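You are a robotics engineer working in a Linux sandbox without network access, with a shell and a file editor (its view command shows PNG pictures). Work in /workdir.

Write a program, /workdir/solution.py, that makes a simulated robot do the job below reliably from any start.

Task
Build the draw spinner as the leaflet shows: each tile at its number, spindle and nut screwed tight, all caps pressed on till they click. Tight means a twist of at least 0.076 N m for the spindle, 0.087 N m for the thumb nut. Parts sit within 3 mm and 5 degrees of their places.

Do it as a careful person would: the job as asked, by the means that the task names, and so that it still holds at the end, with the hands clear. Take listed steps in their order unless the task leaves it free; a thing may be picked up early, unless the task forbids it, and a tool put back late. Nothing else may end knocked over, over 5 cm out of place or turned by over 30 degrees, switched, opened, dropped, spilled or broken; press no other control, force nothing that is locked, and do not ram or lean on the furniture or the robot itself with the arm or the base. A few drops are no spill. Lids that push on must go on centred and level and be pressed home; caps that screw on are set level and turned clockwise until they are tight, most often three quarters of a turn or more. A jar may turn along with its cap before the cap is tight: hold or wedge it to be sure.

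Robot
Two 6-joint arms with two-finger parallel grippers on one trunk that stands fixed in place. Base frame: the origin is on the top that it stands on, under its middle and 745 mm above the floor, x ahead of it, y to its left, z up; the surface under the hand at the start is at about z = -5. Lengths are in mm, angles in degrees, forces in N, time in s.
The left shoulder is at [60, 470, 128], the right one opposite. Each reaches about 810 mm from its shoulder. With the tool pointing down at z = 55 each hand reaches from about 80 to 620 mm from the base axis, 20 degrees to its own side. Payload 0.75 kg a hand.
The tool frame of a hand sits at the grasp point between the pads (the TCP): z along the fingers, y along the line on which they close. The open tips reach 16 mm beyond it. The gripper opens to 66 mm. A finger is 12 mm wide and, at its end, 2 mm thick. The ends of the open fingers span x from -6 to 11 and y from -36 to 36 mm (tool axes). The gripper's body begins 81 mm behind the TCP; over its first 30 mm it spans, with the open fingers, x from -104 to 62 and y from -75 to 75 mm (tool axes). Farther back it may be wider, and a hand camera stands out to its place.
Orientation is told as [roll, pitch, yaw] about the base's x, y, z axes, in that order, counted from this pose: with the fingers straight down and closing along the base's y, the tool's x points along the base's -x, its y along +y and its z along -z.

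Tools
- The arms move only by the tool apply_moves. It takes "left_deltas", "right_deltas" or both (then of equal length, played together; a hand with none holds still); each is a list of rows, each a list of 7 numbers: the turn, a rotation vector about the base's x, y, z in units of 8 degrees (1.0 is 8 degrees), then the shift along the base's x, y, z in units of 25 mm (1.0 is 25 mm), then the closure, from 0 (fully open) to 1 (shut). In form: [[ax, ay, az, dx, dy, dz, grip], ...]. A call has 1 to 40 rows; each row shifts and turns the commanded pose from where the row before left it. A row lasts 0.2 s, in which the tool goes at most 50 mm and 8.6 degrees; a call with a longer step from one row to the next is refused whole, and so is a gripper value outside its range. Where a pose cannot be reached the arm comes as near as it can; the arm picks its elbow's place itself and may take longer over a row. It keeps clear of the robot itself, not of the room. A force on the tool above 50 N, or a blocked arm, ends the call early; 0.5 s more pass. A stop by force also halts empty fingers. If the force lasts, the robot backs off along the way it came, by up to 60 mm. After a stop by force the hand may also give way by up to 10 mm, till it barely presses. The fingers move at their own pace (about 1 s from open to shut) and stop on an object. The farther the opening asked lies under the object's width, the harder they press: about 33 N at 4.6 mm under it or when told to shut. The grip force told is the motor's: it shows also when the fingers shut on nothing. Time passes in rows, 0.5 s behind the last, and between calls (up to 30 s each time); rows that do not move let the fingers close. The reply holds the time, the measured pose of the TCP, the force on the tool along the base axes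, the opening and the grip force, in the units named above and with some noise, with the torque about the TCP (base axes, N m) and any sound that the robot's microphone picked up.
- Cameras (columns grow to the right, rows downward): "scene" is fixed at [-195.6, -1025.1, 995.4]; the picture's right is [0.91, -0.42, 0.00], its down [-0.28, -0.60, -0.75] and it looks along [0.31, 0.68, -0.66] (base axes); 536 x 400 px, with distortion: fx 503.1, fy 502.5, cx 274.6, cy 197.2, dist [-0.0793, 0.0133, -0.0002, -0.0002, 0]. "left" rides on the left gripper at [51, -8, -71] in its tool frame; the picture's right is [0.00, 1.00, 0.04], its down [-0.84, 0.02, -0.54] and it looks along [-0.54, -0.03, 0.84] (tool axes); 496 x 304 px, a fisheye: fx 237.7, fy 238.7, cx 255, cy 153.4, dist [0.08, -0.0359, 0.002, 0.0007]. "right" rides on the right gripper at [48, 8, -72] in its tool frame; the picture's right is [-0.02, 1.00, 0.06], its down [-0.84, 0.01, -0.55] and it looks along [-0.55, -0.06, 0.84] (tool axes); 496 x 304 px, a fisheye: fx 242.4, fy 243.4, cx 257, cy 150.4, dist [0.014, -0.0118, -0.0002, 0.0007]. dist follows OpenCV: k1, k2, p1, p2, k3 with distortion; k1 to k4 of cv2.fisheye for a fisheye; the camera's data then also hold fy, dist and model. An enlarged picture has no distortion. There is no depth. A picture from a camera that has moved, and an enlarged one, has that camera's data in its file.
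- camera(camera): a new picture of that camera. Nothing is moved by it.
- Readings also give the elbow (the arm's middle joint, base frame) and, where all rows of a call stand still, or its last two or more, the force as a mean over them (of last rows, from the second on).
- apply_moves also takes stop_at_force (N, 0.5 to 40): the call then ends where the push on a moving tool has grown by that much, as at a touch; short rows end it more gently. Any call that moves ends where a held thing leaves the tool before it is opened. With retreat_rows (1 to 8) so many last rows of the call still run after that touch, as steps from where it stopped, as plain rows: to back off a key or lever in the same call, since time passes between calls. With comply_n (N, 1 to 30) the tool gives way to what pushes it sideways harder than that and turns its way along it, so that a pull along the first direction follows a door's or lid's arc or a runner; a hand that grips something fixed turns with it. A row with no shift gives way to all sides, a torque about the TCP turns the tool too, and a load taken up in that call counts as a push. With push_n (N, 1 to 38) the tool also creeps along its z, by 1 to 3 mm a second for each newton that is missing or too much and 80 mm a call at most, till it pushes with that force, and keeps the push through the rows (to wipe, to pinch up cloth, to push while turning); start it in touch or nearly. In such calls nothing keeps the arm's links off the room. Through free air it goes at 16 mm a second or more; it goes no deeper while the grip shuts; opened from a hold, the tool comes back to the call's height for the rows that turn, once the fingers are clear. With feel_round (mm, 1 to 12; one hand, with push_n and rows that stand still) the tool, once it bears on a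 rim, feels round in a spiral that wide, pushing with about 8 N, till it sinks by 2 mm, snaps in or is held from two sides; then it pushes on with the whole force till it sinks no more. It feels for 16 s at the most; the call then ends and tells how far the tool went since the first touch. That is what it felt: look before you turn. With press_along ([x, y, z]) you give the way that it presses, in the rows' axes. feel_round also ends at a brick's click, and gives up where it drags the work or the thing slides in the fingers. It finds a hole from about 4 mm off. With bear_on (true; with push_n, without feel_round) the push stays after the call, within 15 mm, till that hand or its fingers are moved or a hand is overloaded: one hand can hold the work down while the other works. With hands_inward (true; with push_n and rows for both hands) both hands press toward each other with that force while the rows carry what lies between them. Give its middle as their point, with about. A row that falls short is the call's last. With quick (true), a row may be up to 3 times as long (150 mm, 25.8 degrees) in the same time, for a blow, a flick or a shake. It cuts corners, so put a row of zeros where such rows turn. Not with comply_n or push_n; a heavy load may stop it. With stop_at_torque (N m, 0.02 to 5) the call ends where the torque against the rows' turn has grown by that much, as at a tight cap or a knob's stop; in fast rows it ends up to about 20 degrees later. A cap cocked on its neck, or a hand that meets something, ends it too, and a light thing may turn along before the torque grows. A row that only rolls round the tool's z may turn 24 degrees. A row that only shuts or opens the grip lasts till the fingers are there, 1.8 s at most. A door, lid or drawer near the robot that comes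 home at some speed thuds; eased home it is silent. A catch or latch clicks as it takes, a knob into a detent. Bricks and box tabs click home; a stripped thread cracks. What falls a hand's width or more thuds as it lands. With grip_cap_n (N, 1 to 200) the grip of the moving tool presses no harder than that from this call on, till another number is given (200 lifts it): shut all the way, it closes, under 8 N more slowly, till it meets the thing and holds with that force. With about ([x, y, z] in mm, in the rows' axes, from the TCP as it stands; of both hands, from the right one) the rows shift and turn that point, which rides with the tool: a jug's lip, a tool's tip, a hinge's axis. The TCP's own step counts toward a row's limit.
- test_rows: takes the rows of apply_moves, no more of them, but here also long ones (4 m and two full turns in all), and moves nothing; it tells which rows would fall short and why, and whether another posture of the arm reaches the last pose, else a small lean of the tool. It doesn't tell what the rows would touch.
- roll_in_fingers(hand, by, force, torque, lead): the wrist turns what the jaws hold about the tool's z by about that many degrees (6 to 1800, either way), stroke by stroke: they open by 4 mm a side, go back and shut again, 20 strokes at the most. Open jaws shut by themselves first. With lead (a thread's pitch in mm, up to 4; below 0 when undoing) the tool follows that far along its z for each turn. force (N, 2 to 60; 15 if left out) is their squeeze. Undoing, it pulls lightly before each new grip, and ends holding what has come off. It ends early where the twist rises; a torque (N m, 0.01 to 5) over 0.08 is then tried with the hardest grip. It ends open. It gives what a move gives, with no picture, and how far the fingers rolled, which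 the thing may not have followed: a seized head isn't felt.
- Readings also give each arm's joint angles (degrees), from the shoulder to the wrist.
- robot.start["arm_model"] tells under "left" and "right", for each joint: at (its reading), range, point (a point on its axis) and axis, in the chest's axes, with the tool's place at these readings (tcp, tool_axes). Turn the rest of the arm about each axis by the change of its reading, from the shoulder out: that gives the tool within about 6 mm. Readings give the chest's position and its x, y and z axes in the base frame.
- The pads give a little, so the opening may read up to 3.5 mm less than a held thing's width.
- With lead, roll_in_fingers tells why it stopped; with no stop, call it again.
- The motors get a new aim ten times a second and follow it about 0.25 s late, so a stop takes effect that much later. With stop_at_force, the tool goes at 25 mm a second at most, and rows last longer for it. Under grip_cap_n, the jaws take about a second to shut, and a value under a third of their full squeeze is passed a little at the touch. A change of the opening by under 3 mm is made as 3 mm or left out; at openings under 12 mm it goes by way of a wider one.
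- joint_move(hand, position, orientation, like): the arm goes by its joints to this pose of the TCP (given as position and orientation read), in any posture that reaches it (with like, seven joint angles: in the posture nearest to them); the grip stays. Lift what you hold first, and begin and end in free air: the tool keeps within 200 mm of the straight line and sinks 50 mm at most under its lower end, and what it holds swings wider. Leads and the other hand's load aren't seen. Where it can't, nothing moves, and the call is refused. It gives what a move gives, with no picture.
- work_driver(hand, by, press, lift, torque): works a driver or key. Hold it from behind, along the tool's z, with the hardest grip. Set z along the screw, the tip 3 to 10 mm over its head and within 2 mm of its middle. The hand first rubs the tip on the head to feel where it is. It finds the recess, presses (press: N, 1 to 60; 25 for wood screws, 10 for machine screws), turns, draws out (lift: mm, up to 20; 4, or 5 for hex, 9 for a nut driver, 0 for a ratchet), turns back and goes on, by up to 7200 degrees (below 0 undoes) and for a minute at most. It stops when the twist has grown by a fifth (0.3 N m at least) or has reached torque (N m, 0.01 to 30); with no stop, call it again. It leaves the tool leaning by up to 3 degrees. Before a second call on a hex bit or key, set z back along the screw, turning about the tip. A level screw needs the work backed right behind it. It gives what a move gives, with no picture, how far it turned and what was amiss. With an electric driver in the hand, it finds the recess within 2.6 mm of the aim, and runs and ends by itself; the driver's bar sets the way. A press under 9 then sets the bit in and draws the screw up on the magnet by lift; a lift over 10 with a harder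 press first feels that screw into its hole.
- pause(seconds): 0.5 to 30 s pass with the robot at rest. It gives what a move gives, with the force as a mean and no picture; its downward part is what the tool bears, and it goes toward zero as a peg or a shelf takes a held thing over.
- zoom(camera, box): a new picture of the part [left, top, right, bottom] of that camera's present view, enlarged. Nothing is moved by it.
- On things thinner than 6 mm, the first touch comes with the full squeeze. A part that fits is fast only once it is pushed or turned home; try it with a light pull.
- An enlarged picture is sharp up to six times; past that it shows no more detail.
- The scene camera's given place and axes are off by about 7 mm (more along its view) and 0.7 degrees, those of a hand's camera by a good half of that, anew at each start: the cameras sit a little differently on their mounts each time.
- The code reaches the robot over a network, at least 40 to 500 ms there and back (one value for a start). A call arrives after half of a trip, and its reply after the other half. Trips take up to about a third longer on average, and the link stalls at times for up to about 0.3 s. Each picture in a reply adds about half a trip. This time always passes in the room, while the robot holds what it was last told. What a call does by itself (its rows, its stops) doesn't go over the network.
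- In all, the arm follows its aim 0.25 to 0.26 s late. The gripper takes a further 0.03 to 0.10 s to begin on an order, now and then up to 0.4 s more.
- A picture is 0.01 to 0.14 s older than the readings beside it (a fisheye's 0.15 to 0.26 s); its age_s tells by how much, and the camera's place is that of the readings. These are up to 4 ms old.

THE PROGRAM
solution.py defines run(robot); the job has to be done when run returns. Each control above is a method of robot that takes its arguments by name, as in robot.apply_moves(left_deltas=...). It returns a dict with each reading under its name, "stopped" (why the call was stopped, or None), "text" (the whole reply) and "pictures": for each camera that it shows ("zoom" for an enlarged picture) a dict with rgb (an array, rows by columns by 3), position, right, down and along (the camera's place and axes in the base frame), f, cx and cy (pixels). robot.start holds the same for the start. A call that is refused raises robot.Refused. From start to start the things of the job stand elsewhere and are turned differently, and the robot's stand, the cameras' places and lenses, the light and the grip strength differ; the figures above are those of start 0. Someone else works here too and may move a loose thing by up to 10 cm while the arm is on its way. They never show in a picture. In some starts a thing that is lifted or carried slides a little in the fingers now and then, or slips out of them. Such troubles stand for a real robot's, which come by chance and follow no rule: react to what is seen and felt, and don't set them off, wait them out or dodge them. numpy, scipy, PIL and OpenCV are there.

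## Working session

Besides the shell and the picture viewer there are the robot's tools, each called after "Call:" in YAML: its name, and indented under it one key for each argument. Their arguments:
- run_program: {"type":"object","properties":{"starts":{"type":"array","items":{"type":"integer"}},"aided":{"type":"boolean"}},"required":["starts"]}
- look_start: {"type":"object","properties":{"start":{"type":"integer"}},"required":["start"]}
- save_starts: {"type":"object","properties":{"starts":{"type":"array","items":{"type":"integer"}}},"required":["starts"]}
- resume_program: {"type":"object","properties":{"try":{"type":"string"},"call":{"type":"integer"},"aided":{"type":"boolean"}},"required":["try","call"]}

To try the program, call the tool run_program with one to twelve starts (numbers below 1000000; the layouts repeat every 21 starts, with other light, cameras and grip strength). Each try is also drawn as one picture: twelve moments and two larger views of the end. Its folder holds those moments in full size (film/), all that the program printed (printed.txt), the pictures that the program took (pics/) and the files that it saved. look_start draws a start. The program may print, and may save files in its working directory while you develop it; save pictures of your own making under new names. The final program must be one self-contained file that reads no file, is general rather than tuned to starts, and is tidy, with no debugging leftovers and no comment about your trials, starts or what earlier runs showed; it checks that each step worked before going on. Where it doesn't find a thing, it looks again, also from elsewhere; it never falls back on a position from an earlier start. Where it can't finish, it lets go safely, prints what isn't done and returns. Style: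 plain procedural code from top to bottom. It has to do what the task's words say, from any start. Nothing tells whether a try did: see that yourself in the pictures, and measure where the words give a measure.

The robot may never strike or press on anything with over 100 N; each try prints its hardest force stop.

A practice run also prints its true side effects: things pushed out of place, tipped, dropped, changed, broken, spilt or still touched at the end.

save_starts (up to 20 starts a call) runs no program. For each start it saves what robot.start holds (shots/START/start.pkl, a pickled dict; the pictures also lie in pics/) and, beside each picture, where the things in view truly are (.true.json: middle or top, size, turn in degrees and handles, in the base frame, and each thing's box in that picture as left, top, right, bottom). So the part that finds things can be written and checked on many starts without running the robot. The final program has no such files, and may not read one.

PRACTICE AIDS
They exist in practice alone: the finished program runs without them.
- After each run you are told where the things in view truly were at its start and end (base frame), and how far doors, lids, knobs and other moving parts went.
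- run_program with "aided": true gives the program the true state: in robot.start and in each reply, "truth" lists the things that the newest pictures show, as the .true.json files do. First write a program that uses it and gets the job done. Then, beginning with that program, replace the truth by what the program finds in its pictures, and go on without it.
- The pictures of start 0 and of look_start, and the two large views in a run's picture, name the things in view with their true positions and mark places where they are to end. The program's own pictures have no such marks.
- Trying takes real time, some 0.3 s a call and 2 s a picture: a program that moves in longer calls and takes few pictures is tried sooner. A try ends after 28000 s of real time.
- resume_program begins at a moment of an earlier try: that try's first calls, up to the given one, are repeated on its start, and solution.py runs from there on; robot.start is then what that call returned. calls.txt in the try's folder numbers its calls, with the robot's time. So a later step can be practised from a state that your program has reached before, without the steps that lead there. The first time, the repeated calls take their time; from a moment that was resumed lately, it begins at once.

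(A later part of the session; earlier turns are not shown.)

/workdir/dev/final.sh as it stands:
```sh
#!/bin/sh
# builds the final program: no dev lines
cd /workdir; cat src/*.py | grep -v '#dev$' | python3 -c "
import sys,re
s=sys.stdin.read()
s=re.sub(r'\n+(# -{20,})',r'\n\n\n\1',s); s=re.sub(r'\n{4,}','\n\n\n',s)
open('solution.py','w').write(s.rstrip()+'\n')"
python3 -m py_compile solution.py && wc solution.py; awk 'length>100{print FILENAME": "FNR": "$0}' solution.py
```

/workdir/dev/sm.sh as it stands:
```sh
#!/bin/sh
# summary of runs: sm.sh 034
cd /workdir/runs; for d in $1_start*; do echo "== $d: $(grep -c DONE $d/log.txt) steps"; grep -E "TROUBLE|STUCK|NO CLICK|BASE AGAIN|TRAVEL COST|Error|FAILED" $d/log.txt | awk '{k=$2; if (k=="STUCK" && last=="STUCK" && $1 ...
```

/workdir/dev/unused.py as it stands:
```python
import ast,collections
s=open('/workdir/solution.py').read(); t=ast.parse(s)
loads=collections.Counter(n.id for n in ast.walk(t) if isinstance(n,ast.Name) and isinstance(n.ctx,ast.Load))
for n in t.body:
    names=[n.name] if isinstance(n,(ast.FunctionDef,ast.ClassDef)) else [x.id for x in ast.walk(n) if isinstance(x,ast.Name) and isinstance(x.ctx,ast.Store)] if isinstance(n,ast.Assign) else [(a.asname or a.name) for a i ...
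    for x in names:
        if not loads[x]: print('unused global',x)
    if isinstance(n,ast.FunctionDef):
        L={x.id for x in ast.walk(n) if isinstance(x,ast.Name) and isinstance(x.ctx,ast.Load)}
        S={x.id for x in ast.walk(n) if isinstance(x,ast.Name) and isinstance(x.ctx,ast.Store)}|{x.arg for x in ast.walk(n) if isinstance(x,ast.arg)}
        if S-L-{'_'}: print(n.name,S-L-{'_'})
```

Call:
run_program:
  starts: [700010,700031,700014,700020]
  aided: true

```text
start 700010: the program ran to its end; ended at 1938 s after 1213 calls; force stops 0; side effects: none; picture: runs/050_start700010/film.png
truly, at the start (base frame, mm): yellow team tile middle [326.0, 254.0, 6.0], turned -119.0 degrees; green team tile middle [121.0, 210.0, 6.0], turned -65.0 degrees; red team tile middle [475.0, 407.0, 6.0], turned 69.0 degrees; blue team tile middle [342.0, 362.0, 6.0], turned 175.0 degrees; purple team tile middle [445.0, 260.0, 6.0], turned 61.0 degrees; ball bearing middle [362.0, -260.0, 4.0], turned 5.0 degrees; spinner arrow middle [384.0, -380.0, 9.0], turned 55.0 degrees; white spacer middle [97.0, -140.0, 4.0], turned -138.0 degrees; brass stud cap middle [307.0, -314.0, 5.0], turned 163.0 degrees; brass stud cap middle [83.0, -53.0, 5.0], turned -165.0 degrees; brass stud cap middle [115.0, -265.0, 5.0], turned 111.0 degrees; brass stud cap middle [146.0, -317.0, 5.0], turned -47.0 degrees; brass stud cap middle [245.0, -286.0, 5.0], turned 94.0 degrees; spindle middle [371.0, -170.0, 8.0], turned 53.0 degrees; thumb nut middle [180.0, -278.0, 5.0], turned -115.0 degrees; green end cap middle [290.0, -198.0, 7.0], turned -93.0 degrees
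truly, at the end (base frame, mm): yellow team tile middle [290.0, 50.0, 31.0], turned -64.0 degrees; green team tile middle [304.0, 127.0, 31.0], turned -136.0 degrees; red team tile middle [381.0, 137.0, 31.0], turned 152.0 degrees; blue team tile middle [415.0, 67.0, 31.0], turned 80.0 degrees; purple team tile middle [358.0, 14.0, 31.0], turned 8.0 degrees; ball bearing middle [350.0, 79.0, 53.0], turned 120.0 degrees; spinner arrow middle [358.0, 77.0, 68.0], turned -10.0 degrees; white spacer middle [350.0, 79.0, 83.0], turned -37.0 degrees; brass stud cap middle [277.0, 44.0, 45.0], turned -36.0 degrees; brass stud cap middle [294.0, 137.0, 45.0], turned 58.0 degrees; brass stud cap middle [387.0, 149.0, 45.0], turned 157.0 degrees; brass stud cap middle [360.0, -1.0, 45.0], turned 173.0 degrees; brass stud cap middle [428.0, 64.0, 45.0], turned 24.0 degrees; spindle middle [349.0, 78.0, 68.0], turned 132.0 degrees; thumb nut middle [349.0, 78.0, 95.0], turned 105.0 degrees; green end cap middle [349.0, 78.0, 111.0], turned -157.0 degrees
1322 s: the bearing is no longer where it was
The spinner is built.

start 700031: the program ran to its end; ended at 2071 s after 1220 calls; force stops 0; side effects: none; picture: runs/050_start700031/film.png
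truly, at the start (base frame, mm): yellow team tile middle [326.0, 254.0, 6.0], turned -119.0 degrees; green team tile middle [121.0, 210.0, 6.0], turned -65.0 degrees; red team tile middle [475.0, 407.0, 6.0], turned 69.0 degrees; blue team tile middle [342.0, 362.0, 6.0], turned 175.0 degrees; purple team tile middle [445.0, 260.0, 6.0], turned 61.0 degrees; ball bearing middle [362.0, -260.0, 4.0], turned 5.0 degrees; spinner arrow middle [384.0, -380.0, 9.0], turned 55.0 degrees; white spacer middle [97.0, -140.0, 4.0], turned -138.0 degrees; brass stud cap middle [307.0, -314.0, 5.0], turned 163.0 degrees; brass stud cap middle [83.0, -53.0, 5.0], turned -165.0 degrees; brass stud cap middle [115.0, -265.0, 5.0], turned 111.0 degrees; brass stud cap middle [146.0, -317.0, 5.0], turned -47.0 degrees; brass stud cap middle [245.0, -286.0, 5.0], turned 94.0 degrees; spindle middle [371.0, -170.0, 8.0], turned 53.0 degrees; thumb nut middle [180.0, -278.0, 5.0], turned -115.0 degrees; green end cap middle [290.0, -198.0, 7.0], turned -93.0 degrees
truly, at the end (base frame, mm): yellow team tile middle [293.0, 38.0, 31.0], turned -56.0 degrees; green team tile middle [295.0, 115.0, 31.0], turned -127.0 degrees; red team tile middle [370.0, 137.0, 31.0], turned 161.0 degrees; blue team tile middle [414.0, 74.0, 31.0], turned 89.0 degrees; purple team tile middle [366.0, 12.0, 31.0], turned 16.0 degrees; ball bearing middle [347.0, 75.0, 53.0], turned 39.0 degrees; spinner arrow middle [357.0, 74.0, 68.0], turned -2.0 degrees; white spacer middle [348.0, 75.0, 83.0], turned -119.0 degrees; brass stud cap middle [282.0, 30.0, 45.0], turned -28.0 degrees; brass stud cap middle [284.0, 124.0, 45.0], turned 51.0 degrees; brass stud cap middle [374.0, 150.0, 45.0], turned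 151.0 degrees; brass stud cap middle [370.0, -2.0, 45.0], turned 179.0 degrees; brass stud cap middle [428.0, 73.0, 45.0], turned 47.0 degrees; spindle middle [348.0, 75.0, 68.0], turned 127.0 degrees; thumb nut middle [348.0, 75.0, 95.0], turned 104.0 degrees; green end cap middle [348.0, 75.0, 111.0], turned 62.0 degrees
The spinner is built.

start 700014: the program ran to its end; ended at 2098 s after 1113 calls; force stops 0; side effects: none; picture: runs/050_start700014/film.png
truly, at the start (base frame, mm): yellow team tile middle [147.0, 90.0, 2.0], turned 39.0 degrees; green team tile middle [396.0, 376.0, 2.0], turned -73.0 degrees; red team tile middle [175.0, 331.0, 2.0], turned 67.0 degrees; blue team tile middle [498.0, 120.0, 2.0], turned 101.0 degrees; purple team tile middle [380.0, -400.0, 2.0], turned 46.0 degrees; ball bearing middle [245.0, -357.0, 0.0], turned 1.0 degrees; spinner arrow middle [327.0, 145.0, 5.0], turned -46.0 degrees; white spacer middle [115.0, -235.0, 0.0], turned -53.0 degrees; brass stud cap middle [110.0, -132.0, 2.0], turned -93.0 degrees; brass stud cap middle [202.0, -231.0, 2.0], turned -72.0 degrees; brass stud cap middle [171.0, -223.0, 2.0], turned 29.0 degrees; brass stud cap middle [60.0, -315.0, 2.0], turned -143.0 degrees; brass stud cap middle [362.0, -521.0, 2.0], turned -67.0 degrees; spindle middle [418.0, -234.0, 39.0], turned -88.0 degrees; thumb nut middle [360.0, -258.0, 1.0], turned -113.0 degrees; green end cap middle [196.0, -460.0, 4.0], turned 166.0 degrees
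truly, at the end (base frame, mm): yellow team tile middle [274.0, -95.0, 27.0], turned -88.0 degrees; green team tile middle [318.0, -31.0, 27.0], turned -161.0 degrees; red team tile middle [393.0, -54.0, 27.0], turned 128.0 degrees; blue team tile middle [394.0, -131.0, 27.0], turned 56.0 degrees; purple team tile middle [322.0, -157.0, 27.0], turned -16.0 degrees; ball bearing middle [341.0, -94.0, 49.0], turned -85.0 degrees; spinner arrow middle [348.0, -99.0, 64.0], turned -34.0 degrees; brass stud cap middle [313.0, -18.0, 41.0], turned -88.0 degrees; brass stud cap middle [404.0, -45.0, 41.0], turned 86.0 degrees; brass stud cap middle [407.0, -139.0, 41.0], turned 41.0 degrees; brass stud cap middle [318.0, -171.0, 41.0], turned -38.0 degrees; brass stud cap middle [260.0, -96.0, 41.0], turned -4.0 degrees; spindle middle [340.0, -94.0, 64.0], turned 39.0 degrees; thumb nut middle [340.0, -94.0, 92.0], turned 60.0 degrees; green end cap middle [340.0, -94.0, 108.0], turned 169.0 degrees; leaflet middle [575.0, -174.0, 128.0], turned -96.0 degrees
The spinner is built.

start 700020: the program ran to its end; ended at 1875 s after 1142 calls; force stops 0; side effects: none; picture: runs/050_start700020/film.png
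truly, at the start (base frame, mm): yellow team tile middle [293.0, 352.0, 4.0], turned 78.0 degrees; green team tile middle [350.0, -373.0, 4.0], turned 110.0 degrees; red team tile middle [89.0, 175.0, 4.0], turned -152.0 degrees; blue team tile middle [83.0, 290.0, 4.0], turned -177.0 degrees; purple team tile middle [232.0, 199.0, 4.0], turned -95.0 degrees; ball bearing middle [201.0, -435.0, 2.0], turned 46.0 degrees; spinner arrow middle [320.0, 202.0, 7.0], turned -113.0 degrees; white spacer middle [125.0, -269.0, 2.0], turned 139.0 degrees; brass stud cap middle [185.0, -222.0, 4.0], turned -102.0 degrees; brass stud cap middle [289.0, -316.0, 4.0], turned -8.0 degrees; brass stud cap middle [32.0, -321.0, 4.0], turned 68.0 degrees; brass stud cap middle [153.0, -359.0, 4.0], turned 5.0 degrees; brass stud cap middle [365.0, -244.0, 4.0], turned -145.0 degrees; spindle middle [291.0, -193.0, 7.0], turned 32.0 degrees; thumb nut middle [147.0, -318.0, 3.0], turned -24.0 degrees; green end cap middle [81.0, -308.0, 5.0], turned -47.0 degrees
truly, at the end (base frame, mm): yellow team tile middle [167.0, -40.0, 29.0], turned -73.0 degrees; green team tile middle [194.0, 34.0, 29.0], turned -146.0 degrees; red team tile middle [271.0, 31.0, 29.0], turned 143.0 degrees; blue team tile middle [293.0, -43.0, 29.0], turned 70.0 degrees; purple team tile middle [229.0, -87.0, 29.0], turned -2.0 degrees; ball bearing middle [231.0, -22.0, 51.0], turned 18.0 degrees; spinner arrow middle [240.0, -24.0, 66.0], turned -20.0 degrees; white spacer middle [231.0, -21.0, 81.0], turned -158.0 degrees; brass stud cap middle [280.0, 42.0, 43.0], turned -19.0 degrees; brass stud cap middle [186.0, 45.0, 43.0], turned 42.0 degrees; brass stud cap middle [307.0, -48.0, 43.0],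 turned -116.0 degrees; brass stud cap middle [229.0, -101.0, 43.0], turned -41.0 degrees; brass stud cap middle [155.0, -44.0, 43.0], turned -99.0 degrees; spindle middle [231.0, -21.0, 66.0], turned 178.0 degrees; thumb nut middle [231.0, -21.0, 93.0], turned -126.0 degrees; green end cap middle [231.0, -21.0, 110.0], turned -153.0 degrees
1771 s: the end cap is no longer where it was
The spinner is built.
```

```bash
cd /workdir && ./dev/final.sh; ./dev/sm.sh 050; for d in runs/050_*; do echo == $d; grep -E " after |DONE" $d/log.txt | awk '/DONE/{print $3,$4,":",s; s=""; n=0; next}{n++; if(n>1){$1="";$2=""; s=s $0}}'; grep -E " stroke | twist " $d/log.txt | awk '{printf "%s:%s/%s ", substr($2,1,1),$3,$4}'; echo; done; python3 dev/w5.py | tail -4
```

```text
 1781 10387 81959 solution.py
== 050_start700010: 16 steps
819 BASE AGAIN [  0.1   0.2 -14.6  -4.1  -6.2   0.5]
833 TROUBLE the bearing is no longer where it was [([223.0, 357.5, -21.5], 5.0, 0)]
1126 BASE AGAIN [  0.1   0.2 -10.2  -0.8  -7.2   0.5]
1162  STUCK [-0.7 -0.4  6.8] [-5.1, -10.4, -0.8]
== 050_start700014: 16 steps
117 BASE AGAIN [-0.2  0.   0.   0.3  0.   0.3]
130 BASE AGAIN [-0.  -0.  -0.  -0.2 -0.2  0.4]
758 BASE AGAIN [-0.2 -0.  -8.   3.5 -3.7  0.5]
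1034 BASE AGAIN [-0.2 -0.  -8.3  3.1 -4.2  0.7]
== 050_start700020: 16 steps
790 BASE AGAIN [-0.1  0.1 -8.1  1.9 -3.9  0.5]
1057 BASE AGAIN [-0.1 -0.  -8.   1.8 -4.   0.4]
1070 TROUBLE the end cap is no longer where it was [([227.0, 176.4, -15.2], -49.0, 0)]
== 050_start700031: 16 steps
827 BASE AGAIN [ 0.1  0.1 -7.9 -0.1 -6.   0.1]
1136 BASE AGAIN [ 0.1  0.1 -8.   0.3 -4.9 -0.1]
1171  STUCK [-0.2 -0.2  5.7] [4.4, 7.6, 0.1]
== runs/050_start700010
tile 1 :   [ 0.8 -0. -0.9] 0.86 1.0
tile 2 :   [0.2 1.2 0.3] 0.69 1.0
tile 3 :   [ 0.5 -0.5 0.4] 0.67 1.0
tile 4 :   [ 0.2 -0.2 -1.3] 0.75 1.0
tile 5 :   [ 0.1 0.6 -0.6] 0.74 1.0
stud cap :   [-0.3 -0.5 0.1] 0.86 1.0
stud cap :   [ 0.2 -0.4 0.1] 0.95 1.0
stud cap :   [ 0.2 -0.1 -0.2] 0.98 1.0
stud cap :   [-0.1 -0.5 -0. ] 0.8 1.0
stud cap :   [ 0.2 0.1 -0.3] 0.9 1.0
spindle 1313.3 :   [-0.6 0.5 0.3] 0.62 1.0
bearing 1396.7 :   [ 0.9 0.7 -0.5] 0.58 1.0
arrow 1507.1 :   [-0.6 0.3 -1. ] 0.73 0.99
spacer 1558.4 :   [0.1 0. 0.5] 0.94 1.0
thumb nut :   [-2. 1. -0.6] 0.58 1.0
end cap :   [-0.3 -0.8 0.2] 0.78 1.0
s:319.64/0.13 s:319.85/0.13 s:319.27/0.06 s:319.75/0.08 s:320.57/0.1 s:319.69/0.12 s:143.99/0.11 s:144.25/0.14 s:144.27/0.11 s:57.87/-0.18 t:0.16/0.11 t:0.3/0.11 t:0.56/0.11 s:319.53/0.11 s:319.48/0.09 s:319.19/0.1 s:319.57/0.11 s:319.55/0.06 s:319.78/0.08 s:143.73/0.12 s:103.11/-0.12 t:0.36/0.1 
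== runs/050_start700014
tile 1 :   [-0.3 0.7 -0.5] 0.81 1.0
tile 2 :   [ 0.2 0.3 -1.4] 0.78 1.0
tile 3 :   [ 0. -0.3 -1. ] 0.71 1.0
tile 4 :   [-0.7 -0.4 -0.7] 0.72 1.0
tile 5 :   [ 0.4 0.7 -0.7] 0.66 1.0
stud cap :   [-0.1 -0. 0.1] 0.97 1.0
stud cap :   [0.3 0.1 0.1] 0.83 1.0
stud cap :   [ 0.2 0. -0.1] 0.92 1.0
stud cap :   [ 0.3 -0.1 -0.2] 0.95 1.0
stud cap :   [ 0.2 0.1 -0.5] 0.99 1.0
spindle 1429.6 :   [-0.3 -0.5 0.6] 0.46 1.0
bearing 1516.3 :   [ 0.5 0.2 -0.2] 0.63 1.0
arrow 1647.5 :   [ 0.3 0.2 -1.2] 0.68 1.0
spacer 1715.5 :   [-0. 0.3 0.8] 0.92 1.0
thumb nut :   [ 0.1 -0.2 -0.9] 0.59 1.0
end cap :   [0.6 0.4 0.7] 1.0 1.0
s:319.36/0.11 s:319.56/0.08 s:319.37/0.1 s:319.47/0.08 s:319.15/0.09 s:319.26/0.1 s:143.36/0.12 s:102.3/-0.18 t:0.51/0.1 s:320.36/0.11 s:319.93/0.11 s:319.39/0.1 s:319.51/0.11 s:318.93/0.15 s:319.56/0.12 s:143.83/0.15 s:101.51/-0.18 t:0.5/0.11 
== runs/050_start700020
tile 1 :   [-1. 2.6 -0.6] 0.82 0.97
tile 2 :   [0.2 0.2 0.1] 0.61 1.0
tile 3 :   [-0.2 0.6 -2.1] 0.73 0.98
tile 4 :   [-0.6 1.2 -1.3] 0.7 1.0
tile 5 :   [ 0.4 0.3 -1.8] 0.67 1.0
stud cap :   [0.2 0.2 0. ] 0.97 1.0
stud cap :   [-0.1 -0.1 -0.2] 0.79 1.0
stud cap :   [ 0.2 -0.1 -0.6] 0.86 1.0
stud cap :   [-0.4 -0.3 -1. ] 0.93 1.0
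stud cap :   [-0.3 -0.4 -0.9] 0.95 1.0
spindle 1298.3 :   [-0.1 -0.6 0.1] 0.41 1.0
bearing 1372.0 :   [-0. -0.6 -0.6] 0.6 1.0
arrow 1447.8 :   [ 0.4 0.5 -1. ] 0.77 0.98
spacer 1519.0 :   [0.4 0.7 0.4] 0.96 1.0
thumb nut :   [ 0.5 -0.1 -1.3] 0.61 1.0
end cap :   [ 0.1 -0.2 0.2] 0.82 1.0
s:318.61/0.09 s:319.93/0.1 s:319.93/0.07 s:319.29/0.14 s:319.09/0.08 s:319.05/0.12 s:144.15/0.15 s:102.67/-0.12 t:0.18/0.1 t:0.4/0.1 s:319.4/0.12 s:319.16/0.12 s:319.27/0.12 s:319.54/0.12 s:319.52/0.09 s:319.44/0.07 s:143.43/0.1 s:100.41/-0.14 t:0.16/0.12 t:0.69/0.12 
== runs/050_start700031
tile 1 :   [-0.8 2.5 0.9] 0.68 1.0
tile 2 :   [0.4 0.9 1.4] 0.59 1.0
tile 3 :   [ 1.5 -1.3 -0.6] 0.67 1.0
tile 4 :   [-0.4 -0.5 -0.6] 0.5 1.0
tile 5 :   [ 0.2 0.2 -0.8] 0.67 1.0
stud cap :   [0.4 0. 0.3] 0.83 1.0
stud cap :   [-0.1 0.4 0.4] 1.0 1.0
stud cap :   [ 0.3 -0.1 0.2] 0.98 1.0
stud cap :   [-0.3 0.1 -0.3] 0.82 1.0
stud cap :   [-0.1 0.6 -0.1] 0.79 1.0
spindle 1397.4 :   [-2. 0.4 0.2] 0.46 1.0
bearing 1482.0 :   [-0.5 0.2 -0.8] 0.56 1.0
arrow 1599.7 :   [ 0.6 0.1 -1.2] 0.77 1.0
spacer 1660.6 :   [-0.3 0.2 0.5] 0.96 1.0
thumb nut :   [-0.1 0.1 -0.8] 0.67 1.0
end cap :   [ 0.1 0.4 -0.6] 0.71 1.0
s:319.01/0.1 s:319.61/0.13 s:319.34/0.15 s:319.33/0.13 s:319.81/0.15 s:319.62/0.15 s:143.48/0.13 s:113.92/-0.22 t:0.22/0.13 t:0.22/0.13 t:0.26/0.13 t:0.25/0.13 t:0.33/0.13 s:319.39/0.11 s:319.61/0.17 s:319.12/0.13 s:319.78/0.09 s:319.1/0.11 s:319.5/0.1 s:142.91/0.14 s:75.73/-0.2 t:0.37/0.11 
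043_start100016 14 yaw [0, -1, 0, 0] shift [0, 1, 0, 0] 0.21 0.22 0.53 ['0.09'] 0.24 0.29 0.62 ['0.14']
046_start500006 17 yaw [0, 0, 0, 0] shift [0, 1, 0, 0] 0.19 0.24 0.51 ['0.12'] 0.19 0.2 0.65 ['0.13']
046_start500011 1 yaw [0, 0, 0, 0] shift [0, 0, 0, 1] 0.19 0.39 ['0.13'] 0.26 0.46 ['0.13']
046_start75 12 yaw [0, -2, 0, 0] shift [0, 3, 0, 1] 0.2 0.28 ['0.08'] 0.16 0.2 0.59 ['0.11']
```

```bash
cd /workdir && ./dev/final.sh && python3 dev/unused.py; grep -c "truth\|#dev\|open(\|_getframe" solution.py; cp solution.py dev/final_051.py; diff dev/final_047.py solution.py
```

```text
 1781 10387 81959 solution.py
unused global run
0
1634c1634
<     """Turns a part down its thread, stroke by stroke, until it is tight.
---
>     """Turns a part down its thread, stroke by stroke and slowly toward the end, until it is tight.
1648c1648
<     for _ in range(14):
---
>     for _ in range(18):
1651,1652c1651,1652
<         start = joints(hand)[5]
<         free = roll_to(robot, hand, STROKE, 10, stop_at_torque=TIGHT)
---
>         start, step = joints(hand)[5], 10 if part["pose"][2, 3] > end + 0.8 else 4
>         free = roll_to(robot, hand, min(start + 36 * step, STROKE), step, stop_at_torque=TIGHT)
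1668c1668
<     """Looks whether a part sits at its place, if need be from several sides."""
---
>     """Looks whether a part sits at its place, if need be from all round, finding the base anew."""
1670,1672c1670,1673
<     for tool in [None, *overlooks(hand, middle_of(kind, part["pose"]), 70 + size_of(kind)[2])]:
<         if tool is not None:
<             travel(robot, hand, tool)
---
>     tools = overlooks(hand, middle_of(kind, part["pose"]), 70 + size_of(kind)[2])
>     for local in [None, *(inverse(table["base"]) @ tool for tool in tools)]:
>         if local is not None:
>             come_over(robot, hand, local)
```

Call:
run_program:
  starts: [800000,800001,800002,800003,800004,800005,800006,800007,800008,800009,800010,800011]

```text
start 800000: the program ran to its end; ended at 1797 s after 1059 calls; force stops 0; side effects: none; picture: runs/051_start800000/film.png
truly, at the start (base frame, mm): yellow team tile middle [365.0, 372.0, -2.0], turned 9.0 degrees; green team tile middle [356.0, 225.0, -2.0], turned 76.0 degrees; red team tile middle [471.0, 240.0, -2.0], turned 99.0 degrees; blue team tile middle [166.0, 298.0, -2.0], turned -37.0 degrees; purple team tile middle [531.0, 331.0, -2.0], turned -16.0 degrees; ball bearing middle [153.0, -195.0, -4.0], turned 166.0 degrees; spinner arrow middle [573.0, -318.0, 1.0], turned -35.0 degrees; white spacer middle [247.0, -412.0, -4.0], turned -19.0 degrees; brass stud cap middle [254.0, -141.0, -2.0], turned 23.0 degrees; brass stud cap middle [199.0, -147.0, -2.0], turned 117.0 degrees; brass stud cap middle [198.0, -261.0, -2.0], turned -72.0 degrees; brass stud cap middle [114.0, -263.0, -2.0], turned 27.0 degrees; brass stud cap middle [338.0, -244.0, -2.0], turned -3.0 degrees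; spindle middle [387.0, -170.0, 1.0], turned 134.0 degrees; thumb nut middle [405.0, -282.0, -3.0], turned -165.0 degrees; green end cap middle [257.0, -332.0, -1.0], turned 161.0 degrees
truly, at the end (base frame, mm): yellow team tile middle [295.0, 49.0, 23.0], turned -126.0 degrees; green team tile middle [369.0, 72.0, 23.0], turned 162.0 degrees; red team tile middle [415.0, 10.0, 23.0], turned 90.0 degrees; blue team tile middle [369.0, -53.0, 23.0], turned 18.0 degrees; purple team tile middle [295.0, -30.0, 23.0], turned -54.0 degrees; ball bearing middle [349.0, 9.0, 45.0], turned -140.0 degrees; spinner arrow middle [351.0, 1.0, 60.0], turned -72.0 degrees; white spacer middle [349.0, 9.0, 75.0], turned -131.0 degrees; brass stud cap middle [373.0, 86.0, 37.0], turned 66.0 degrees; brass stud cap middle [284.0, 56.0, 37.0], turned 112.0 degrees; brass stud cap middle [374.0, -66.0, 37.0], turned -68.0 degrees; brass stud cap middle [284.0, -38.0, 37.0], turned 19.0 degrees; brass stud cap middle [429.0, 10.0, 37.0], turned 29.0 degrees; spindle middle [349.0, 10.0, 60.0], turned 31.0 degrees; thumb nut middle [349.0, 10.0, 87.0], turned 57.0 degrees; green end cap middle [349.0, 10.0, 104.0], turned 34.0 degrees
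The spinner is built.

start 800001: the program ran to its end; ended at 1685 s after 982 calls; force stops 0; side effects: none; picture: runs/051_start800001/film.png
truly, at the start (base frame, mm): yellow team tile middle [293.0, 352.0, 4.0], turned 78.0 degrees; green team tile middle [350.0, -373.0, 4.0], turned 110.0 degrees; red team tile middle [89.0, 175.0, 4.0], turned -152.0 degrees; blue team tile middle [83.0, 290.0, 4.0], turned -177.0 degrees; purple team tile middle [232.0, 199.0, 4.0], turned -95.0 degrees; ball bearing middle [201.0, -435.0, 2.0], turned 46.0 degrees; spinner arrow middle [320.0, 202.0, 7.0], turned -113.0 degrees; white spacer middle [125.0, -269.0, 2.0], turned 139.0 degrees; brass stud cap middle [185.0, -222.0, 4.0], turned -102.0 degrees; brass stud cap middle [289.0, -316.0, 4.0], turned -8.0 degrees; brass stud cap middle [153.0, -359.0, 4.0], turned 5.0 degrees; brass stud cap middle [365.0, -244.0, 4.0], turned -145.0 degrees; spindle middle [291.0, -193.0, 7.0], turned 32.0 degrees; thumb nut middle [147.0, -318.0, 3.0], turned -24.0 degrees; spinner base middle [231.0, -21.0, 20.0], turned -74.0 degrees; leaflet middle [537.0, 46.0, 130.0], turned -81.0 degrees
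truly, at the end (base frame, mm): yellow team tile middle [168.0, -40.0, 29.0], turned -74.0 degrees; green team tile middle [194.0, 34.0, 29.0], turned -146.0 degrees; red team tile middle [272.0, 31.0, 29.0], turned 143.0 degrees; blue team tile middle [294.0, -44.0, 29.0], turned 70.0 degrees; purple team tile middle [230.0, -88.0, 29.0], turned -2.0 degrees; ball bearing middle [231.0, -21.0, 51.0], turned 19.0 degrees; spinner arrow middle [239.0, -24.0, 66.0], turned -20.0 degrees; brass stud cap middle [186.0, 45.0, 43.0], turned -82.0 degrees; brass stud cap middle [280.0, 42.0, 43.0], turned -92.0 degrees; brass stud cap middle [307.0, -48.0, 43.0], turned -116.0 degrees; brass stud cap middle [229.0, -101.0, 43.0], turned -42.0 degrees; brass stud cap middle [155.0, -43.0, 43.0], turned -100.0 degrees; spindle middle [231.0, -21.0, 66.0], turned 148.0 degrees; thumb nut middle [231.0, -21.0, 93.0], turned -127.0 degrees; green end cap middle [231.0, -21.0, 110.0], turned 177.0 degrees
The spinner is built.

start 800002: the program ran to its end; ended at 1715 s after 953 calls; force stops 0; side effects: none; picture: runs/051_start800002/film.png
truly, at the start (base frame, mm): yellow team tile middle [234.0, 483.0, 6.0], turned -89.0 degrees; green team tile middle [443.0, 210.0, 6.0], turned -107.0 degrees; red team tile middle [350.0, 362.0, 6.0], turned -122.0 degrees; blue team tile middle [367.0, 223.0, 6.0], turned -106.0 degrees; purple team tile middle [253.0, 258.0, 6.0], turned 100.0 degrees; ball bearing middle [477.0, 100.0, 4.0], turned -42.0 degrees; spinner arrow middle [470.0, -290.0, 9.0], turned -97.0 degrees; white spacer middle [195.0, -305.0, 4.0], turned 83.0 degrees; brass stud cap middle [150.0, -60.0, 6.0], turned 89.0 degrees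; brass stud cap middle [84.0, -46.0, 6.0], turned 86.0 degrees; brass stud cap middle [83.0, -154.0, 6.0], turned 53.0 degrees; brass stud cap middle [160.0, -225.0, 6.0], turned 93.0 degrees; brass stud cap middle [236.0, -208.0, 6.0], turned -66.0 degrees; spindle middle [293.0, -204.0, 9.0], turned 61.0 degrees; thumb nut middle [325.0, -288.0, 5.0], turned -146.0 degrees; green end cap middle [334.0, -379.0, 7.0], turned 155.0 degrees
truly, at the end (base frame, mm): yellow team tile middle [285.0, 23.0, 31.0], turned -113.0 degrees; green team tile middle [351.0, 63.0, 31.0], turned 175.0 degrees; red team tile middle [410.0, 13.0, 31.0], turned 103.0 degrees; blue team tile middle [379.0, -59.0, 31.0], turned 31.0 degrees; purple team tile middle [302.0, -53.0, 31.0], turned -41.0 degrees; ball bearing middle [345.0, -3.0, 53.0], turned -6.0 degrees; spinner arrow middle [349.0, -10.0, 68.0], turned -60.0 degrees; white spacer middle [345.0, -2.0, 83.0], turned -47.0 degrees; brass stud cap middle [272.0, 29.0, 45.0], turned 126.0 degrees; brass stud cap middle [293.0, -63.0, 45.0], turned -123.0 degrees; brass stud cap middle [352.0, 77.0, 45.0], turned 18.0 degrees; brass stud cap middle [386.0, -71.0, 45.0], turned 71.0 degrees; brass stud cap middle [423.0, 16.0, 45.0], turned -38.0 degrees; spindle middle [345.0, -2.0, 68.0], turned -13.0 degrees; thumb nut middle [345.0, -2.0, 95.0], turned 41.0 degrees; green end cap middle [345.0, -2.0, 112.0], turned 133.0 degrees
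The spinner is built.

start 800003: the program ran to its end; ended at 1807 s after 1016 calls; force stops 0; side effects: none; picture: runs/051_start800003/film.png
truly, at the start (base frame, mm): yellow team tile middle [287.0, 284.0, 3.0], turned 102.0 degrees; green team tile middle [442.0, 192.0, 3.0], turned 102.0 degrees; red team tile middle [102.0, 129.0, 3.0], turned 59.0 degrees; blue team tile middle [352.0, 161.0, 3.0], turned -59.0 degrees; purple team tile middle [471.0, 380.0, 3.0], turned 147.0 degrees; ball bearing middle [479.0, -362.0, 1.0], turned 80.0 degrees; spinner arrow middle [566.0, -295.0, 6.0], turned 172.0 degrees; white spacer middle [131.0, -359.0, 1.0], turned 131.0 degrees; brass stud cap middle [299.0, -197.0, 2.0], turned -52.0 degrees; brass stud cap middle [187.0, -187.0, 2.0], turned 167.0 degrees; brass stud cap middle [294.0, -339.0, 2.0], turned 132.0 degrees; brass stud cap middle [423.0, -349.0, 2.0], turned 12.0 degrees; brass stud cap middle [351.0, -412.0, 2.0], turned 147.0 degrees; spindle middle [446.0, -229.0, 5.0], turned -91.0 degrees; thumb nut middle [482.0, 74.0, 2.0], turned -103.0 degrees; green end cap middle [349.0, -327.0, 4.0], turned 128.0 degrees
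truly, at the end (base frame, mm): yellow team tile middle [326.0, -67.0, 28.0], turned -88.0 degrees; green team tile middle [369.0, -3.0, 28.0], turned -161.0 degrees; red team tile middle [443.0, -25.0, 28.0], turned 128.0 degrees; blue team tile middle [446.0, -103.0, 28.0], turned 56.0 degrees; purple team tile middle [373.0, -129.0, 28.0], turned -16.0 degrees; ball bearing middle [391.0, -66.0, 50.0], turned 52.0 degrees; spinner arrow middle [399.0, -71.0, 65.0], turned -34.0 degrees; white spacer middle [392.0, -66.0, 80.0], turned 29.0 degrees; brass stud cap middle [455.0, -17.0, 42.0], turned -87.0 degrees; brass stud cap middle [458.0, -111.0, 42.0], turned 103.0 degrees; brass stud cap middle [369.0, -142.0, 42.0], turned 146.0 degrees; brass stud cap middle [364.0, 10.0, 42.0], turned 107.0 degrees; brass stud cap middle [312.0, -68.0, 42.0], turned -167.0 degrees; spindle middle [391.0, -66.0, 65.0], turned -156.0 degrees; thumb nut middle [391.0, -66.0, 92.0], turned 33.0 degrees; green end cap middle [391.0, -66.0, 108.0], turned 77.0 degrees
1715 s: the end cap is no longer where it was
The spinner is built.

start 800004: the program ran to its end; ended at 1786 s after 1021 calls; force stops 0; side effects: none; picture: runs/051_start800004/film.png
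truly, at the start (base frame, mm): yellow team tile middle [371.0, 282.0, 5.0], turned -103.0 degrees; green team tile middle [499.0, 308.0, 5.0], turned 80.0 degrees; red team tile middle [192.0, 184.0, 5.0], turned -90.0 degrees; blue team tile middle [545.0, 196.0, 5.0], turned -73.0 degrees; purple team tile middle [425.0, -392.0, 5.0], turned -93.0 degrees; ball bearing middle [252.0, -511.0, 3.0], turned -157.0 degrees; spinner arrow middle [340.0, 136.0, 8.0], turned -77.0 degrees; white spacer middle [107.0, -161.0, 3.0], turned 148.0 degrees; brass stud cap middle [126.0, -362.0, 4.0], turned 111.0 degrees; brass stud cap middle [488.0, -195.0, 4.0], turned 12.0 degrees; brass stud cap middle [200.0, -339.0, 4.0], turned 135.0 degrees; brass stud cap middle [167.0, -350.0, 4.0], turned 169.0 degrees; brass stud cap middle [320.0, -466.0, 4.0], turned -54.0 degrees; spindle middle [338.0, -280.0, 7.0], turned -143.0 degrees; thumb nut middle [268.0, -372.0, 4.0], turned -91.0 degrees; green end cap middle [143.0, -288.0, 6.0], turned -132.0 degrees
truly, at the end (base frame, mm): yellow team tile middle [308.0, -102.0, 30.0], turned -82.0 degrees; green team tile middle [344.0, -32.0, 30.0], turned -153.0 degrees; red team tile middle [420.0, -46.0, 30.0], turned 134.0 degrees; blue team tile middle [430.0, -122.0, 30.0], turned 62.0 degrees; purple team tile middle [362.0, -157.0, 30.0], turned -10.0 degrees; ball bearing middle [373.0, -92.0, 52.0], turned 60.0 degrees; spinner arrow middle [381.0, -95.0, 67.0], turned -27.0 degrees; white spacer middle [373.0, -91.0, 82.0], turned 125.0 degrees; brass stud cap middle [359.0, -171.0, 44.0], turned 86.0 degrees; brass stud cap middle [337.0, -20.0, 44.0], turned 173.0 degrees; brass stud cap middle [430.0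, -36.0, 44.0], turned 11.0 degrees; brass stud cap middle [443.0, -129.0, 44.0], turned 34.0 degrees; brass stud cap middle [293.0, -103.0, 44.0], turned -2.0 degrees; spindle middle [373.0, -92.0, 67.0], turned 34.0 degrees; thumb nut middle [373.0, -92.0, 94.0], turned 117.0 degrees; green end cap middle [373.0, -92.0, 110.0], turned -81.0 degrees
1350 s: the arrow is no longer where it was
The spinner is built.

start 800005: the program ran to its end; ended at 2066 s after 1085 calls; force stops 0; side effects: none; picture: runs/051_start800005/film.png
truly, at the start (base frame, mm): yellow team tile middle [235.0, 180.0, 0.0], turned 4.0 degrees; green team tile middle [375.0, 165.0, 0.0], turned 97.0 degrees; red team tile middle [468.0, 198.0, 0.0], turned -111.0 degrees; blue team tile middle [428.0, 368.0, 0.0], turned 18.0 degrees; purple team tile middle [259.0, 352.0, 0.0], turned 19.0 degrees; ball bearing middle [222.0, -308.0, -2.0], turned -40.0 degrees; spinner arrow middle [339.0, -386.0, 3.0], turned -48.0 degrees; white spacer middle [87.0, -321.0, -2.0], turned -157.0 degrees; brass stud cap middle [154.0, -173.0, -1.0], turned 46.0 degrees; brass stud cap middle [57.0, -83.0, -1.0], turned -155.0 degrees; brass stud cap middle [90.0, -162.0, -1.0], turned 128.0 degrees; brass stud cap middle [162.0, -317.0, -1.0], turned -149.0 degrees; brass stud cap middle [239.0, -414.0, -1.0], turned -172.0 degrees; spindle middle [275.0, -175.0, 2.0], turned -117.0 degrees; thumb nut middle [450.0, -215.0, -1.0], turned -99.0 degrees; green end cap middle [64.0, -281.0, 1.0], turned 56.0 degrees
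truly, at the end (base frame, mm): yellow team tile middle [224.0, 11.0, 25.0], turned -102.0 degrees; green team tile middle [282.0, 63.0, 25.0], turned -174.0 degrees; red team tile middle [348.0, 25.0, 25.0], turned 114.0 degrees; blue team tile middle [332.0, -51.0, 25.0], turned 42.0 degrees; purple team tile middle [256.0, -59.0, 25.0], turned -30.0 degrees; ball bearing middle [288.0, -2.0, 47.0], turned 98.0 degrees; spinner arrow middle [295.0, -8.0, 62.0], turned -48.0 degrees; white spacer middle [289.0, -2.0, 77.0], turned 54.0 degrees; brass stud cap middle [210.0, 15.0, 39.0], turned 48.0 degrees; brass stud cap middle [248.0, -71.0, 39.0], turned 85.0 degrees; brass stud cap middle [281.0, 78.0, 39.0], turned 178.0 degrees; brass stud cap middle [342.0, -62.0, 39.0], turned 162.0 degrees; brass stud cap middle [362.0, 30.0, 39.0], turned 75.0 degrees; spindle middle [289.0, -2.0, 62.0], turned -34.0 degrees; thumb nut middle [289.0, -2.0, 89.0], turned -23.0 degrees; green end cap middle [289.0, -2.0, 105.0], turned 134.0 degrees
227 s: the tile is no longer where it was
The spinner is built.

start 800006: the program ran to its end; ended at 1830 s after 917 calls; force stops 0; side effects: none; picture: runs/051_start800006/film.png
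truly, at the start (base frame, mm): yellow team tile middle [461.0, 167.0, 3.0], turned -120.0 degrees; green team tile middle [354.0, 173.0, 3.0], turned 78.0 degrees; red team tile middle [389.0, 299.0, 3.0], turned 136.0 degrees; blue team tile middle [527.0, -269.0, 3.0], turned -29.0 degrees; purple team tile middle [84.0, 195.0, 3.0], turned 161.0 degrees; ball bearing middle [269.0, -321.0, 1.0], turned -32.0 degrees; spinner arrow middle [261.0, 323.0, 6.0], turned -7.0 degrees; white spacer middle [45.0, -308.0, 1.0], turned 116.0 degrees; brass stud cap middle [226.0, -198.0, 2.0], turned 61.0 degrees; brass stud cap middle [296.0, -465.0, 2.0], turned 64.0 degrees; brass stud cap middle [50.0, -243.0, 2.0], turned -18.0 degrees; brass stud cap middle [174.0, -306.0, 2.0], turned -117.0 degrees; brass stud cap middle [78.0, -131.0, 2.0], turned 58.0 degrees; spindle middle [281.0, -253.0, 40.0], turned -76.0 degrees; thumb nut middle [326.0, -239.0, 2.0], turned -89.0 degrees; green end cap middle [219.0, -417.0, 4.0], turned 83.0 degrees
truly, at the end (base frame, mm): yellow team tile middle [275.0, -45.0, 28.0], turned -100.0 degrees; green team tile middle [331.0, 9.0, 28.0], turned -172.0 degrees; red team tile middle [398.0, -27.0, 28.0], turned 116.0 degrees; blue team tile middle [385.0, -104.0, 28.0], turned 44.0 degrees; purple team tile middle [308.0, -114.0, 28.0], turned -28.0 degrees; ball bearing middle [339.0, -57.0, 50.0], turned -28.0 degrees; spinner arrow middle [346.0, -63.0, 65.0], turned -46.0 degrees; white spacer middle [339.0, -57.0, 80.0], turned -12.0 degrees; brass stud cap middle [328.0, 23.0, 42.0], turned -172.0 degrees; brass stud cap middle [411.0, -22.0, 42.0], turned -121.0 degrees; brass stud cap middle [395.0, -114.0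, 42.0], turned -66.0 degrees; brass stud cap middle [301.0, -127.0, 42.0], turned 155.0 degrees; brass stud cap middle [261.0, -42.0, 42.0], turned 81.0 degrees; spindle middle [339.0, -57.0, 65.0], turned 98.0 degrees; thumb nut middle [339.0, -57.0, 92.0], turned 72.0 degrees; green end cap middle [339.0, -57.0, 108.0], turned 11.0 degrees
The spinner is built.

start 800007: the program ran to its end; ended at 1900 s after 1060 calls; force stops 0; side effects: none; picture: runs/051_start800007/film.png
truly, at the start (base frame, mm): yellow team tile middle [459.0, 317.0, 7.0], turned 1.0 degrees; green team tile middle [519.0, 111.0, 7.0], turned -90.0 degrees; red team tile middle [173.0, 348.0, 7.0], turned 133.0 degrees; blue team tile middle [164.0, 109.0, 7.0], turned -2.0 degrees; purple team tile middle [451.0, -417.0, 7.0], turned -35.0 degrees; ball bearing middle [211.0, -380.0, 5.0], turned 90.0 degrees; spinner arrow middle [417.0, 174.0, 10.0], turned -134.0 degrees; white spacer middle [320.0, -295.0, 5.0], turned 101.0 degrees; brass stud cap middle [237.0, -212.0, 7.0], turned 174.0 degrees; brass stud cap middle [198.0, -281.0, 7.0], turned -30.0 degrees; brass stud cap middle [441.0, -207.0, 7.0], turned 6.0 degrees; brass stud cap middle [132.0, -333.0, 7.0], turned -172.0 degrees; brass stud cap middle [186.0, -58.0, 7.0], turned 15.0 degrees; spindle middle [370.0, -238.0, 10.0], turned 10.0 degrees; thumb nut middle [442.0, -520.0, 6.0], turned -128.0 degrees; green end cap middle [197.0, -425.0, 8.0], turned 1.0 degrees
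truly, at the end (base frame, mm): yellow team tile middle [284.0, -106.0, 32.0], turned -69.0 degrees; green team tile middle [303.0, -31.0, 32.0], turned -141.0 degrees; red team tile middle [381.0, -26.0, 32.0], turned 147.0 degrees; blue team tile middle [410.0, -99.0, 32.0], turned 75.0 degrees; purple team tile middle [349.0, -148.0, 32.0], turned 3.0 degrees; ball bearing middle [346.0, -82.0, 54.0], turned -92.0 degrees; spinner arrow middle [355.0, -85.0, 69.0], turned -16.0 degrees; white spacer middle [345.0, -82.0, 84.0], turned 122.0 degrees; brass stud cap middle [350.0, -162.0, 46.0], turned 172.0 degrees; brass stud cap middle [389.0, -15.0, 46.0], turned 117.0 degrees; brass stud cap middle [295.0, -20.0, 46.0], turned -31.0 degrees; brass stud cap middle [423.0, -103.0, 46.0], turned 53.0 degrees; brass stud cap middle [271.0, -111.0, 46.0], turned 6.0 degrees; spindle middle [346.0, -82.0, 69.0], turned 129.0 degrees; thumb nut middle [346.0, -82.0, 96.0], turned 101.0 degrees; green end cap middle [346.0, -82.0, 113.0], turned 172.0 degrees
669 s: the stud cap is no longer where it was
The spinner is built.

start 800008: the program ran to its end; ended at 1606 s after 929 calls; force stops 0; side effects: none; picture: runs/051_start800008/film.png
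truly, at the start (base frame, mm): yellow team tile middle [308.0, 367.0, -2.0], turned -102.0 degrees; green team tile middle [183.0, 349.0, -2.0], turned -114.0 degrees; red team tile middle [293.0, 200.0, -2.0], turned 100.0 degrees; blue team tile middle [439.0, -266.0, -2.0], turned -63.0 degrees; purple team tile middle [383.0, 250.0, -2.0], turned -76.0 degrees; ball bearing middle [204.0, -347.0, -4.0], turned 50.0 degrees; spinner arrow middle [21.0, 144.0, 1.0], turned 41.0 degrees; white spacer middle [415.0, -109.0, -4.0], turned -135.0 degrees; brass stud cap middle [80.0, -137.0, -3.0], turned 82.0 degrees; brass stud cap middle [86.0, -177.0, -3.0], turned -120.0 degrees; brass stud cap middle [122.0, -225.0, -3.0], turned 11.0 degrees; brass stud cap middle [253.0, -272.0, -3.0], turned 17.0 degrees; brass stud cap middle [316.0, -388.0, -3.0], turned 106.0 degrees; spindle middle [321.0, -209.0, 0.0], turned -148.0 degrees; thumb nut middle [114.0, 17.0, -3.0], turned 139.0 degrees; green end cap middle [205.0, -425.0, -1.0], turned -46.0 degrees
truly, at the end (base frame, mm): yellow team tile middle [209.0, -35.0, 23.0], turned -78.0 degrees; green team tile middle [240.0, 36.0, 23.0], turned -150.0 degrees; red team tile middle [317.0, 28.0, 23.0], turned 138.0 degrees; blue team tile middle [334.0, -49.0, 23.0], turned 66.0 degrees; purple team tile middle [267.0, -88.0, 23.0], turned -6.0 degrees; ball bearing middle [274.0, -22.0, 45.0], turned 152.0 degrees; spinner arrow middle [281.0, -25.0, 60.0], turned -23.0 degrees; white spacer middle [274.0, -22.0, 75.0], turned -151.0 degrees; brass stud cap middle [233.0, 48.0, 37.0], turned -143.0 degrees; brass stud cap middle [195.0, -39.0, 38.0], turned -136.0 degrees; brass stud cap middle [265.0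, -101.0, 37.0], turned -10.0 degrees; brass stud cap middle [327.0, 38.0, 37.0], turned -69.0 degrees; brass stud cap middle [346.0, -54.0, 37.0], turned 144.0 degrees; spindle middle [273.0, -22.0, 60.0], turned 108.0 degrees; thumb nut middle [273.0, -22.0, 87.0], turned -10.0 degrees; green end cap middle [273.0, -22.0, 103.0], turned -78.0 degrees
The spinner is built.

start 800009: the program ran to its end; ended at 1658 s after 1010 calls; force stops 0; side effects: none; picture: runs/051_start800009/film.png
truly, at the start (base frame, mm): yellow team tile middle [153.0, -234.0, 4.0], turned -86.0 degrees; green team tile middle [241.0, 243.0, 4.0], turned 66.0 degrees; red team tile middle [456.0, 458.0, 4.0], turned -165.0 degrees; blue team tile middle [115.0, 185.0, 4.0], turned 5.0 degrees; purple team tile middle [413.0, 215.0, 4.0], turned 48.0 degrees; ball bearing middle [427.0, -184.0, 2.0], turned -151.0 degrees; spinner arrow middle [54.0, 293.0, 7.0], turned 26.0 degrees; white spacer middle [329.0, -438.0, 2.0], turned 49.0 degrees; brass stud cap middle [105.0, -132.0, 4.0], turned 144.0 degrees; brass stud cap middle [376.0, -291.0, 4.0], turned 11.0 degrees; brass stud cap middle [301.0, -473.0, 4.0], turned -26.0 degrees; brass stud cap middle [337.0, -246.0, 4.0], turned -53.0 degrees; brass stud cap middle [454.0, -240.0, 4.0], turned -94.0 degrees; spindle middle [500.0, -149.0, 41.0], turned -65.0 degrees; thumb nut middle [419.0, -277.0, 3.0], turned -85.0 degrees; green end cap middle [302.0, -368.0, 6.0], turned -155.0 degrees
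truly, at the end (base frame, mm): yellow team tile middle [278.0, 2.0, 29.0], turned -80.0 degrees; green team tile middle [313.0, 71.0, 29.0], turned -153.0 degrees; red team tile middle [390.0, 60.0, 29.0], turned 136.0 degrees; blue team tile middle [403.0, -17.0, 29.0], turned 63.0 degrees; purple team tile middle [334.0, -53.0, 29.0], turned -8.0 degrees; ball bearing middle [344.0, 13.0, 51.0], turned -142.0 degrees; spinner arrow middle [352.0, 8.0, 66.0], turned -27.0 degrees; white spacer middle [343.0, 13.0, 81.0], turned -106.0 degrees; brass stud cap middle [307.0, 84.0, 43.0], turned -160.0 degrees; brass stud cap middle [265.0, 0.0, 43.0], turned 50.0 degrees; brass stud cap middle [332.0, -66.0, 43.0], turned 20.0 degrees; brass stud cap middle [416.0, -23.0, 43.0], turned -39.0 degrees; brass stud cap middle [400.0, 70.0, 43.0], turned 99.0 degrees; spindle middle [344.0, 13.0, 66.0], turned 159.0 degrees; thumb nut middle [344.0, 13.0, 93.0], turned 142.0 degrees; green end cap middle [344.0, 13.0, 110.0], turned 34.0 degrees
The spinner is built.

start 800010: the program ran to its end; ended at 1810 s after 966 calls; force stops 0; side effects: none; picture: runs/051_start800010/film.png
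truly, at the start (base frame, mm): yellow team tile middle [215.0, 405.0, 3.0], turned 107.0 degrees; green team tile middle [453.0, 236.0, 3.0], turned -20.0 degrees; red team tile middle [229.0, 245.0, 3.0], turned -148.0 degrees; blue team tile middle [357.0, 233.0, 3.0], turned 89.0 degrees; purple team tile middle [418.0, 378.0, 3.0], turned -153.0 degrees; ball bearing middle [243.0, -347.0, 1.0], turned 44.0 degrees; spinner arrow middle [566.0, -355.0, 6.0], turned -103.0 degrees; white spacer middle [268.0, -154.0, 1.0], turned 24.0 degrees; brass stud cap middle [374.0, -376.0, 2.0], turned -6.0 degrees; brass stud cap middle [166.0, -169.0, 2.0], turned -87.0 degrees; brass stud cap middle [250.0, -223.0, 2.0], turned -121.0 degrees; brass stud cap middle [373.0, -464.0, 2.0], turned -73.0 degrees; brass stud cap middle [171.0, -338.0, 2.0], turned -107.0 degrees; spindle middle [365.0, -191.0, 5.0], turned -29.0 degrees; thumb nut middle [462.0, -233.0, 2.0], turned 14.0 degrees; green end cap middle [350.0, -272.0, 4.0], turned 136.0 degrees
truly, at the end (base frame, mm): yellow team tile middle [280.0, -5.0, 28.0], turned -74.0 degrees; green team tile middle [308.0, 67.0, 28.0], turned -147.0 degrees; red team tile middle [385.0, 64.0, 28.0], turned 141.0 degrees; blue team tile middle [406.0, -11.0, 28.0], turned 69.0 degrees; purple team tile middle [341.0, -54.0, 28.0], turned -3.0 degrees; ball bearing middle [344.0, 12.0, 50.0], turned -76.0 degrees; spinner arrow middle [352.0, 10.0, 65.0], turned -20.0 degrees; white spacer middle [344.0, 13.0, 80.0], turned 10.0 degrees; brass stud cap middle [299.0, 79.0, 42.0], turned 72.0 degrees; brass stud cap middle [340.0, -68.0, 42.0], turned -104.0 degrees; brass stud cap middle [393.0, 75.0, 42.0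], turned -83.0 degrees; brass stud cap middle [266.0, -9.0, 42.0], turned -14.0 degrees; brass stud cap middle [418.0, -16.0, 42.0], turned 50.0 degrees; spindle middle [344.0, 12.0, 65.0], turned 66.0 degrees; thumb nut middle [344.0, 12.0, 92.0], turned -123.0 degrees; green end cap middle [344.0, 12.0, 108.0], turned 151.0 degrees
633 s: the stud cap is no longer where it was
The spinner is built.

start 800011: the program ran to its end; ended at 1975 s after 1112 calls; force stops 0; side effects: none; picture: runs/051_start800011/film.png
truly, at the start (base frame, mm): yellow team tile middle [239.0, 247.0, 5.0], turned 8.0 degrees; green team tile middle [498.0, 398.0, 5.0], turned 95.0 degrees; red team tile middle [482.0, 248.0, 5.0], turned -13.0 degrees; blue team tile middle [295.0, 362.0, 5.0], turned -27.0 degrees; purple team tile middle [362.0, 205.0, 5.0], turned -113.0 degrees; ball bearing middle [246.0, -399.0, 3.0], turned -132.0 degrees; spinner arrow middle [422.0, -398.0, 8.0], turned 164.0 degrees; white spacer middle [435.0, -459.0, 3.0], turned 17.0 degrees; brass stud cap middle [302.0, -306.0, 5.0], turned -97.0 degrees; brass stud cap middle [292.0, -273.0, 5.0], turned 27.0 degrees; brass stud cap middle [197.0, -250.0, 5.0], turned 43.0 degrees; brass stud cap middle [342.0, -259.0, 5.0], turned -171.0 degrees; brass stud cap middle [301.0, -417.0, 5.0], turned -92.0 degrees; spindle middle [430.0, -290.0, 8.0], turned -30.0 degrees; thumb nut middle [329.0, -221.0, 4.0], turned -88.0 degrees; green end cap middle [204.0, -407.0, 7.0], turned 17.0 degrees
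truly, at the end (base frame, mm): yellow team tile middle [305.0, -73.0, 30.0], turned -39.0 degrees; green team tile middle [284.0, 3.0, 30.0], turned -110.0 degrees; red team tile middle [349.0, 46.0, 30.0], turned 177.0 degrees; blue team tile middle [410.0, -4.0, 30.0], turned 106.0 degrees; purple team tile middle [382.0, -76.0, 30.0], turned 34.0 degrees; ball bearing middle [346.0, -21.0, 52.0], turned 145.0 degrees; spinner arrow middle [354.0, -19.0, 67.0], turned 16.0 degrees; white spacer middle [346.0, -21.0, 82.0], turned -67.0 degrees; brass stud cap middle [271.0, 7.0, 44.0], turned -72.0 degrees; brass stud cap middle [296.0, -83.0, 44.0], turned 18.0 degrees; brass stud cap middle [423.0, 1.0, 44.0], turned 116.0 degrees; brass stud cap middle [350.0, 59.0, 44.0], turned -174.0 degrees; brass stud cap middle [390.0, -88.0, 44.0], turned -59.0 degrees; spindle middle [346.0, -21.0, 67.0], turned -79.0 degrees; thumb nut middle [346.0, -21.0, 95.0], turned 80.0 degrees; green end cap middle [346.0, -21.0, 111.0], turned -66.0 degrees
164 s: the tile is no longer where it was
1243 s: the spindle sits askew in the fingers
The spinner is built.
```

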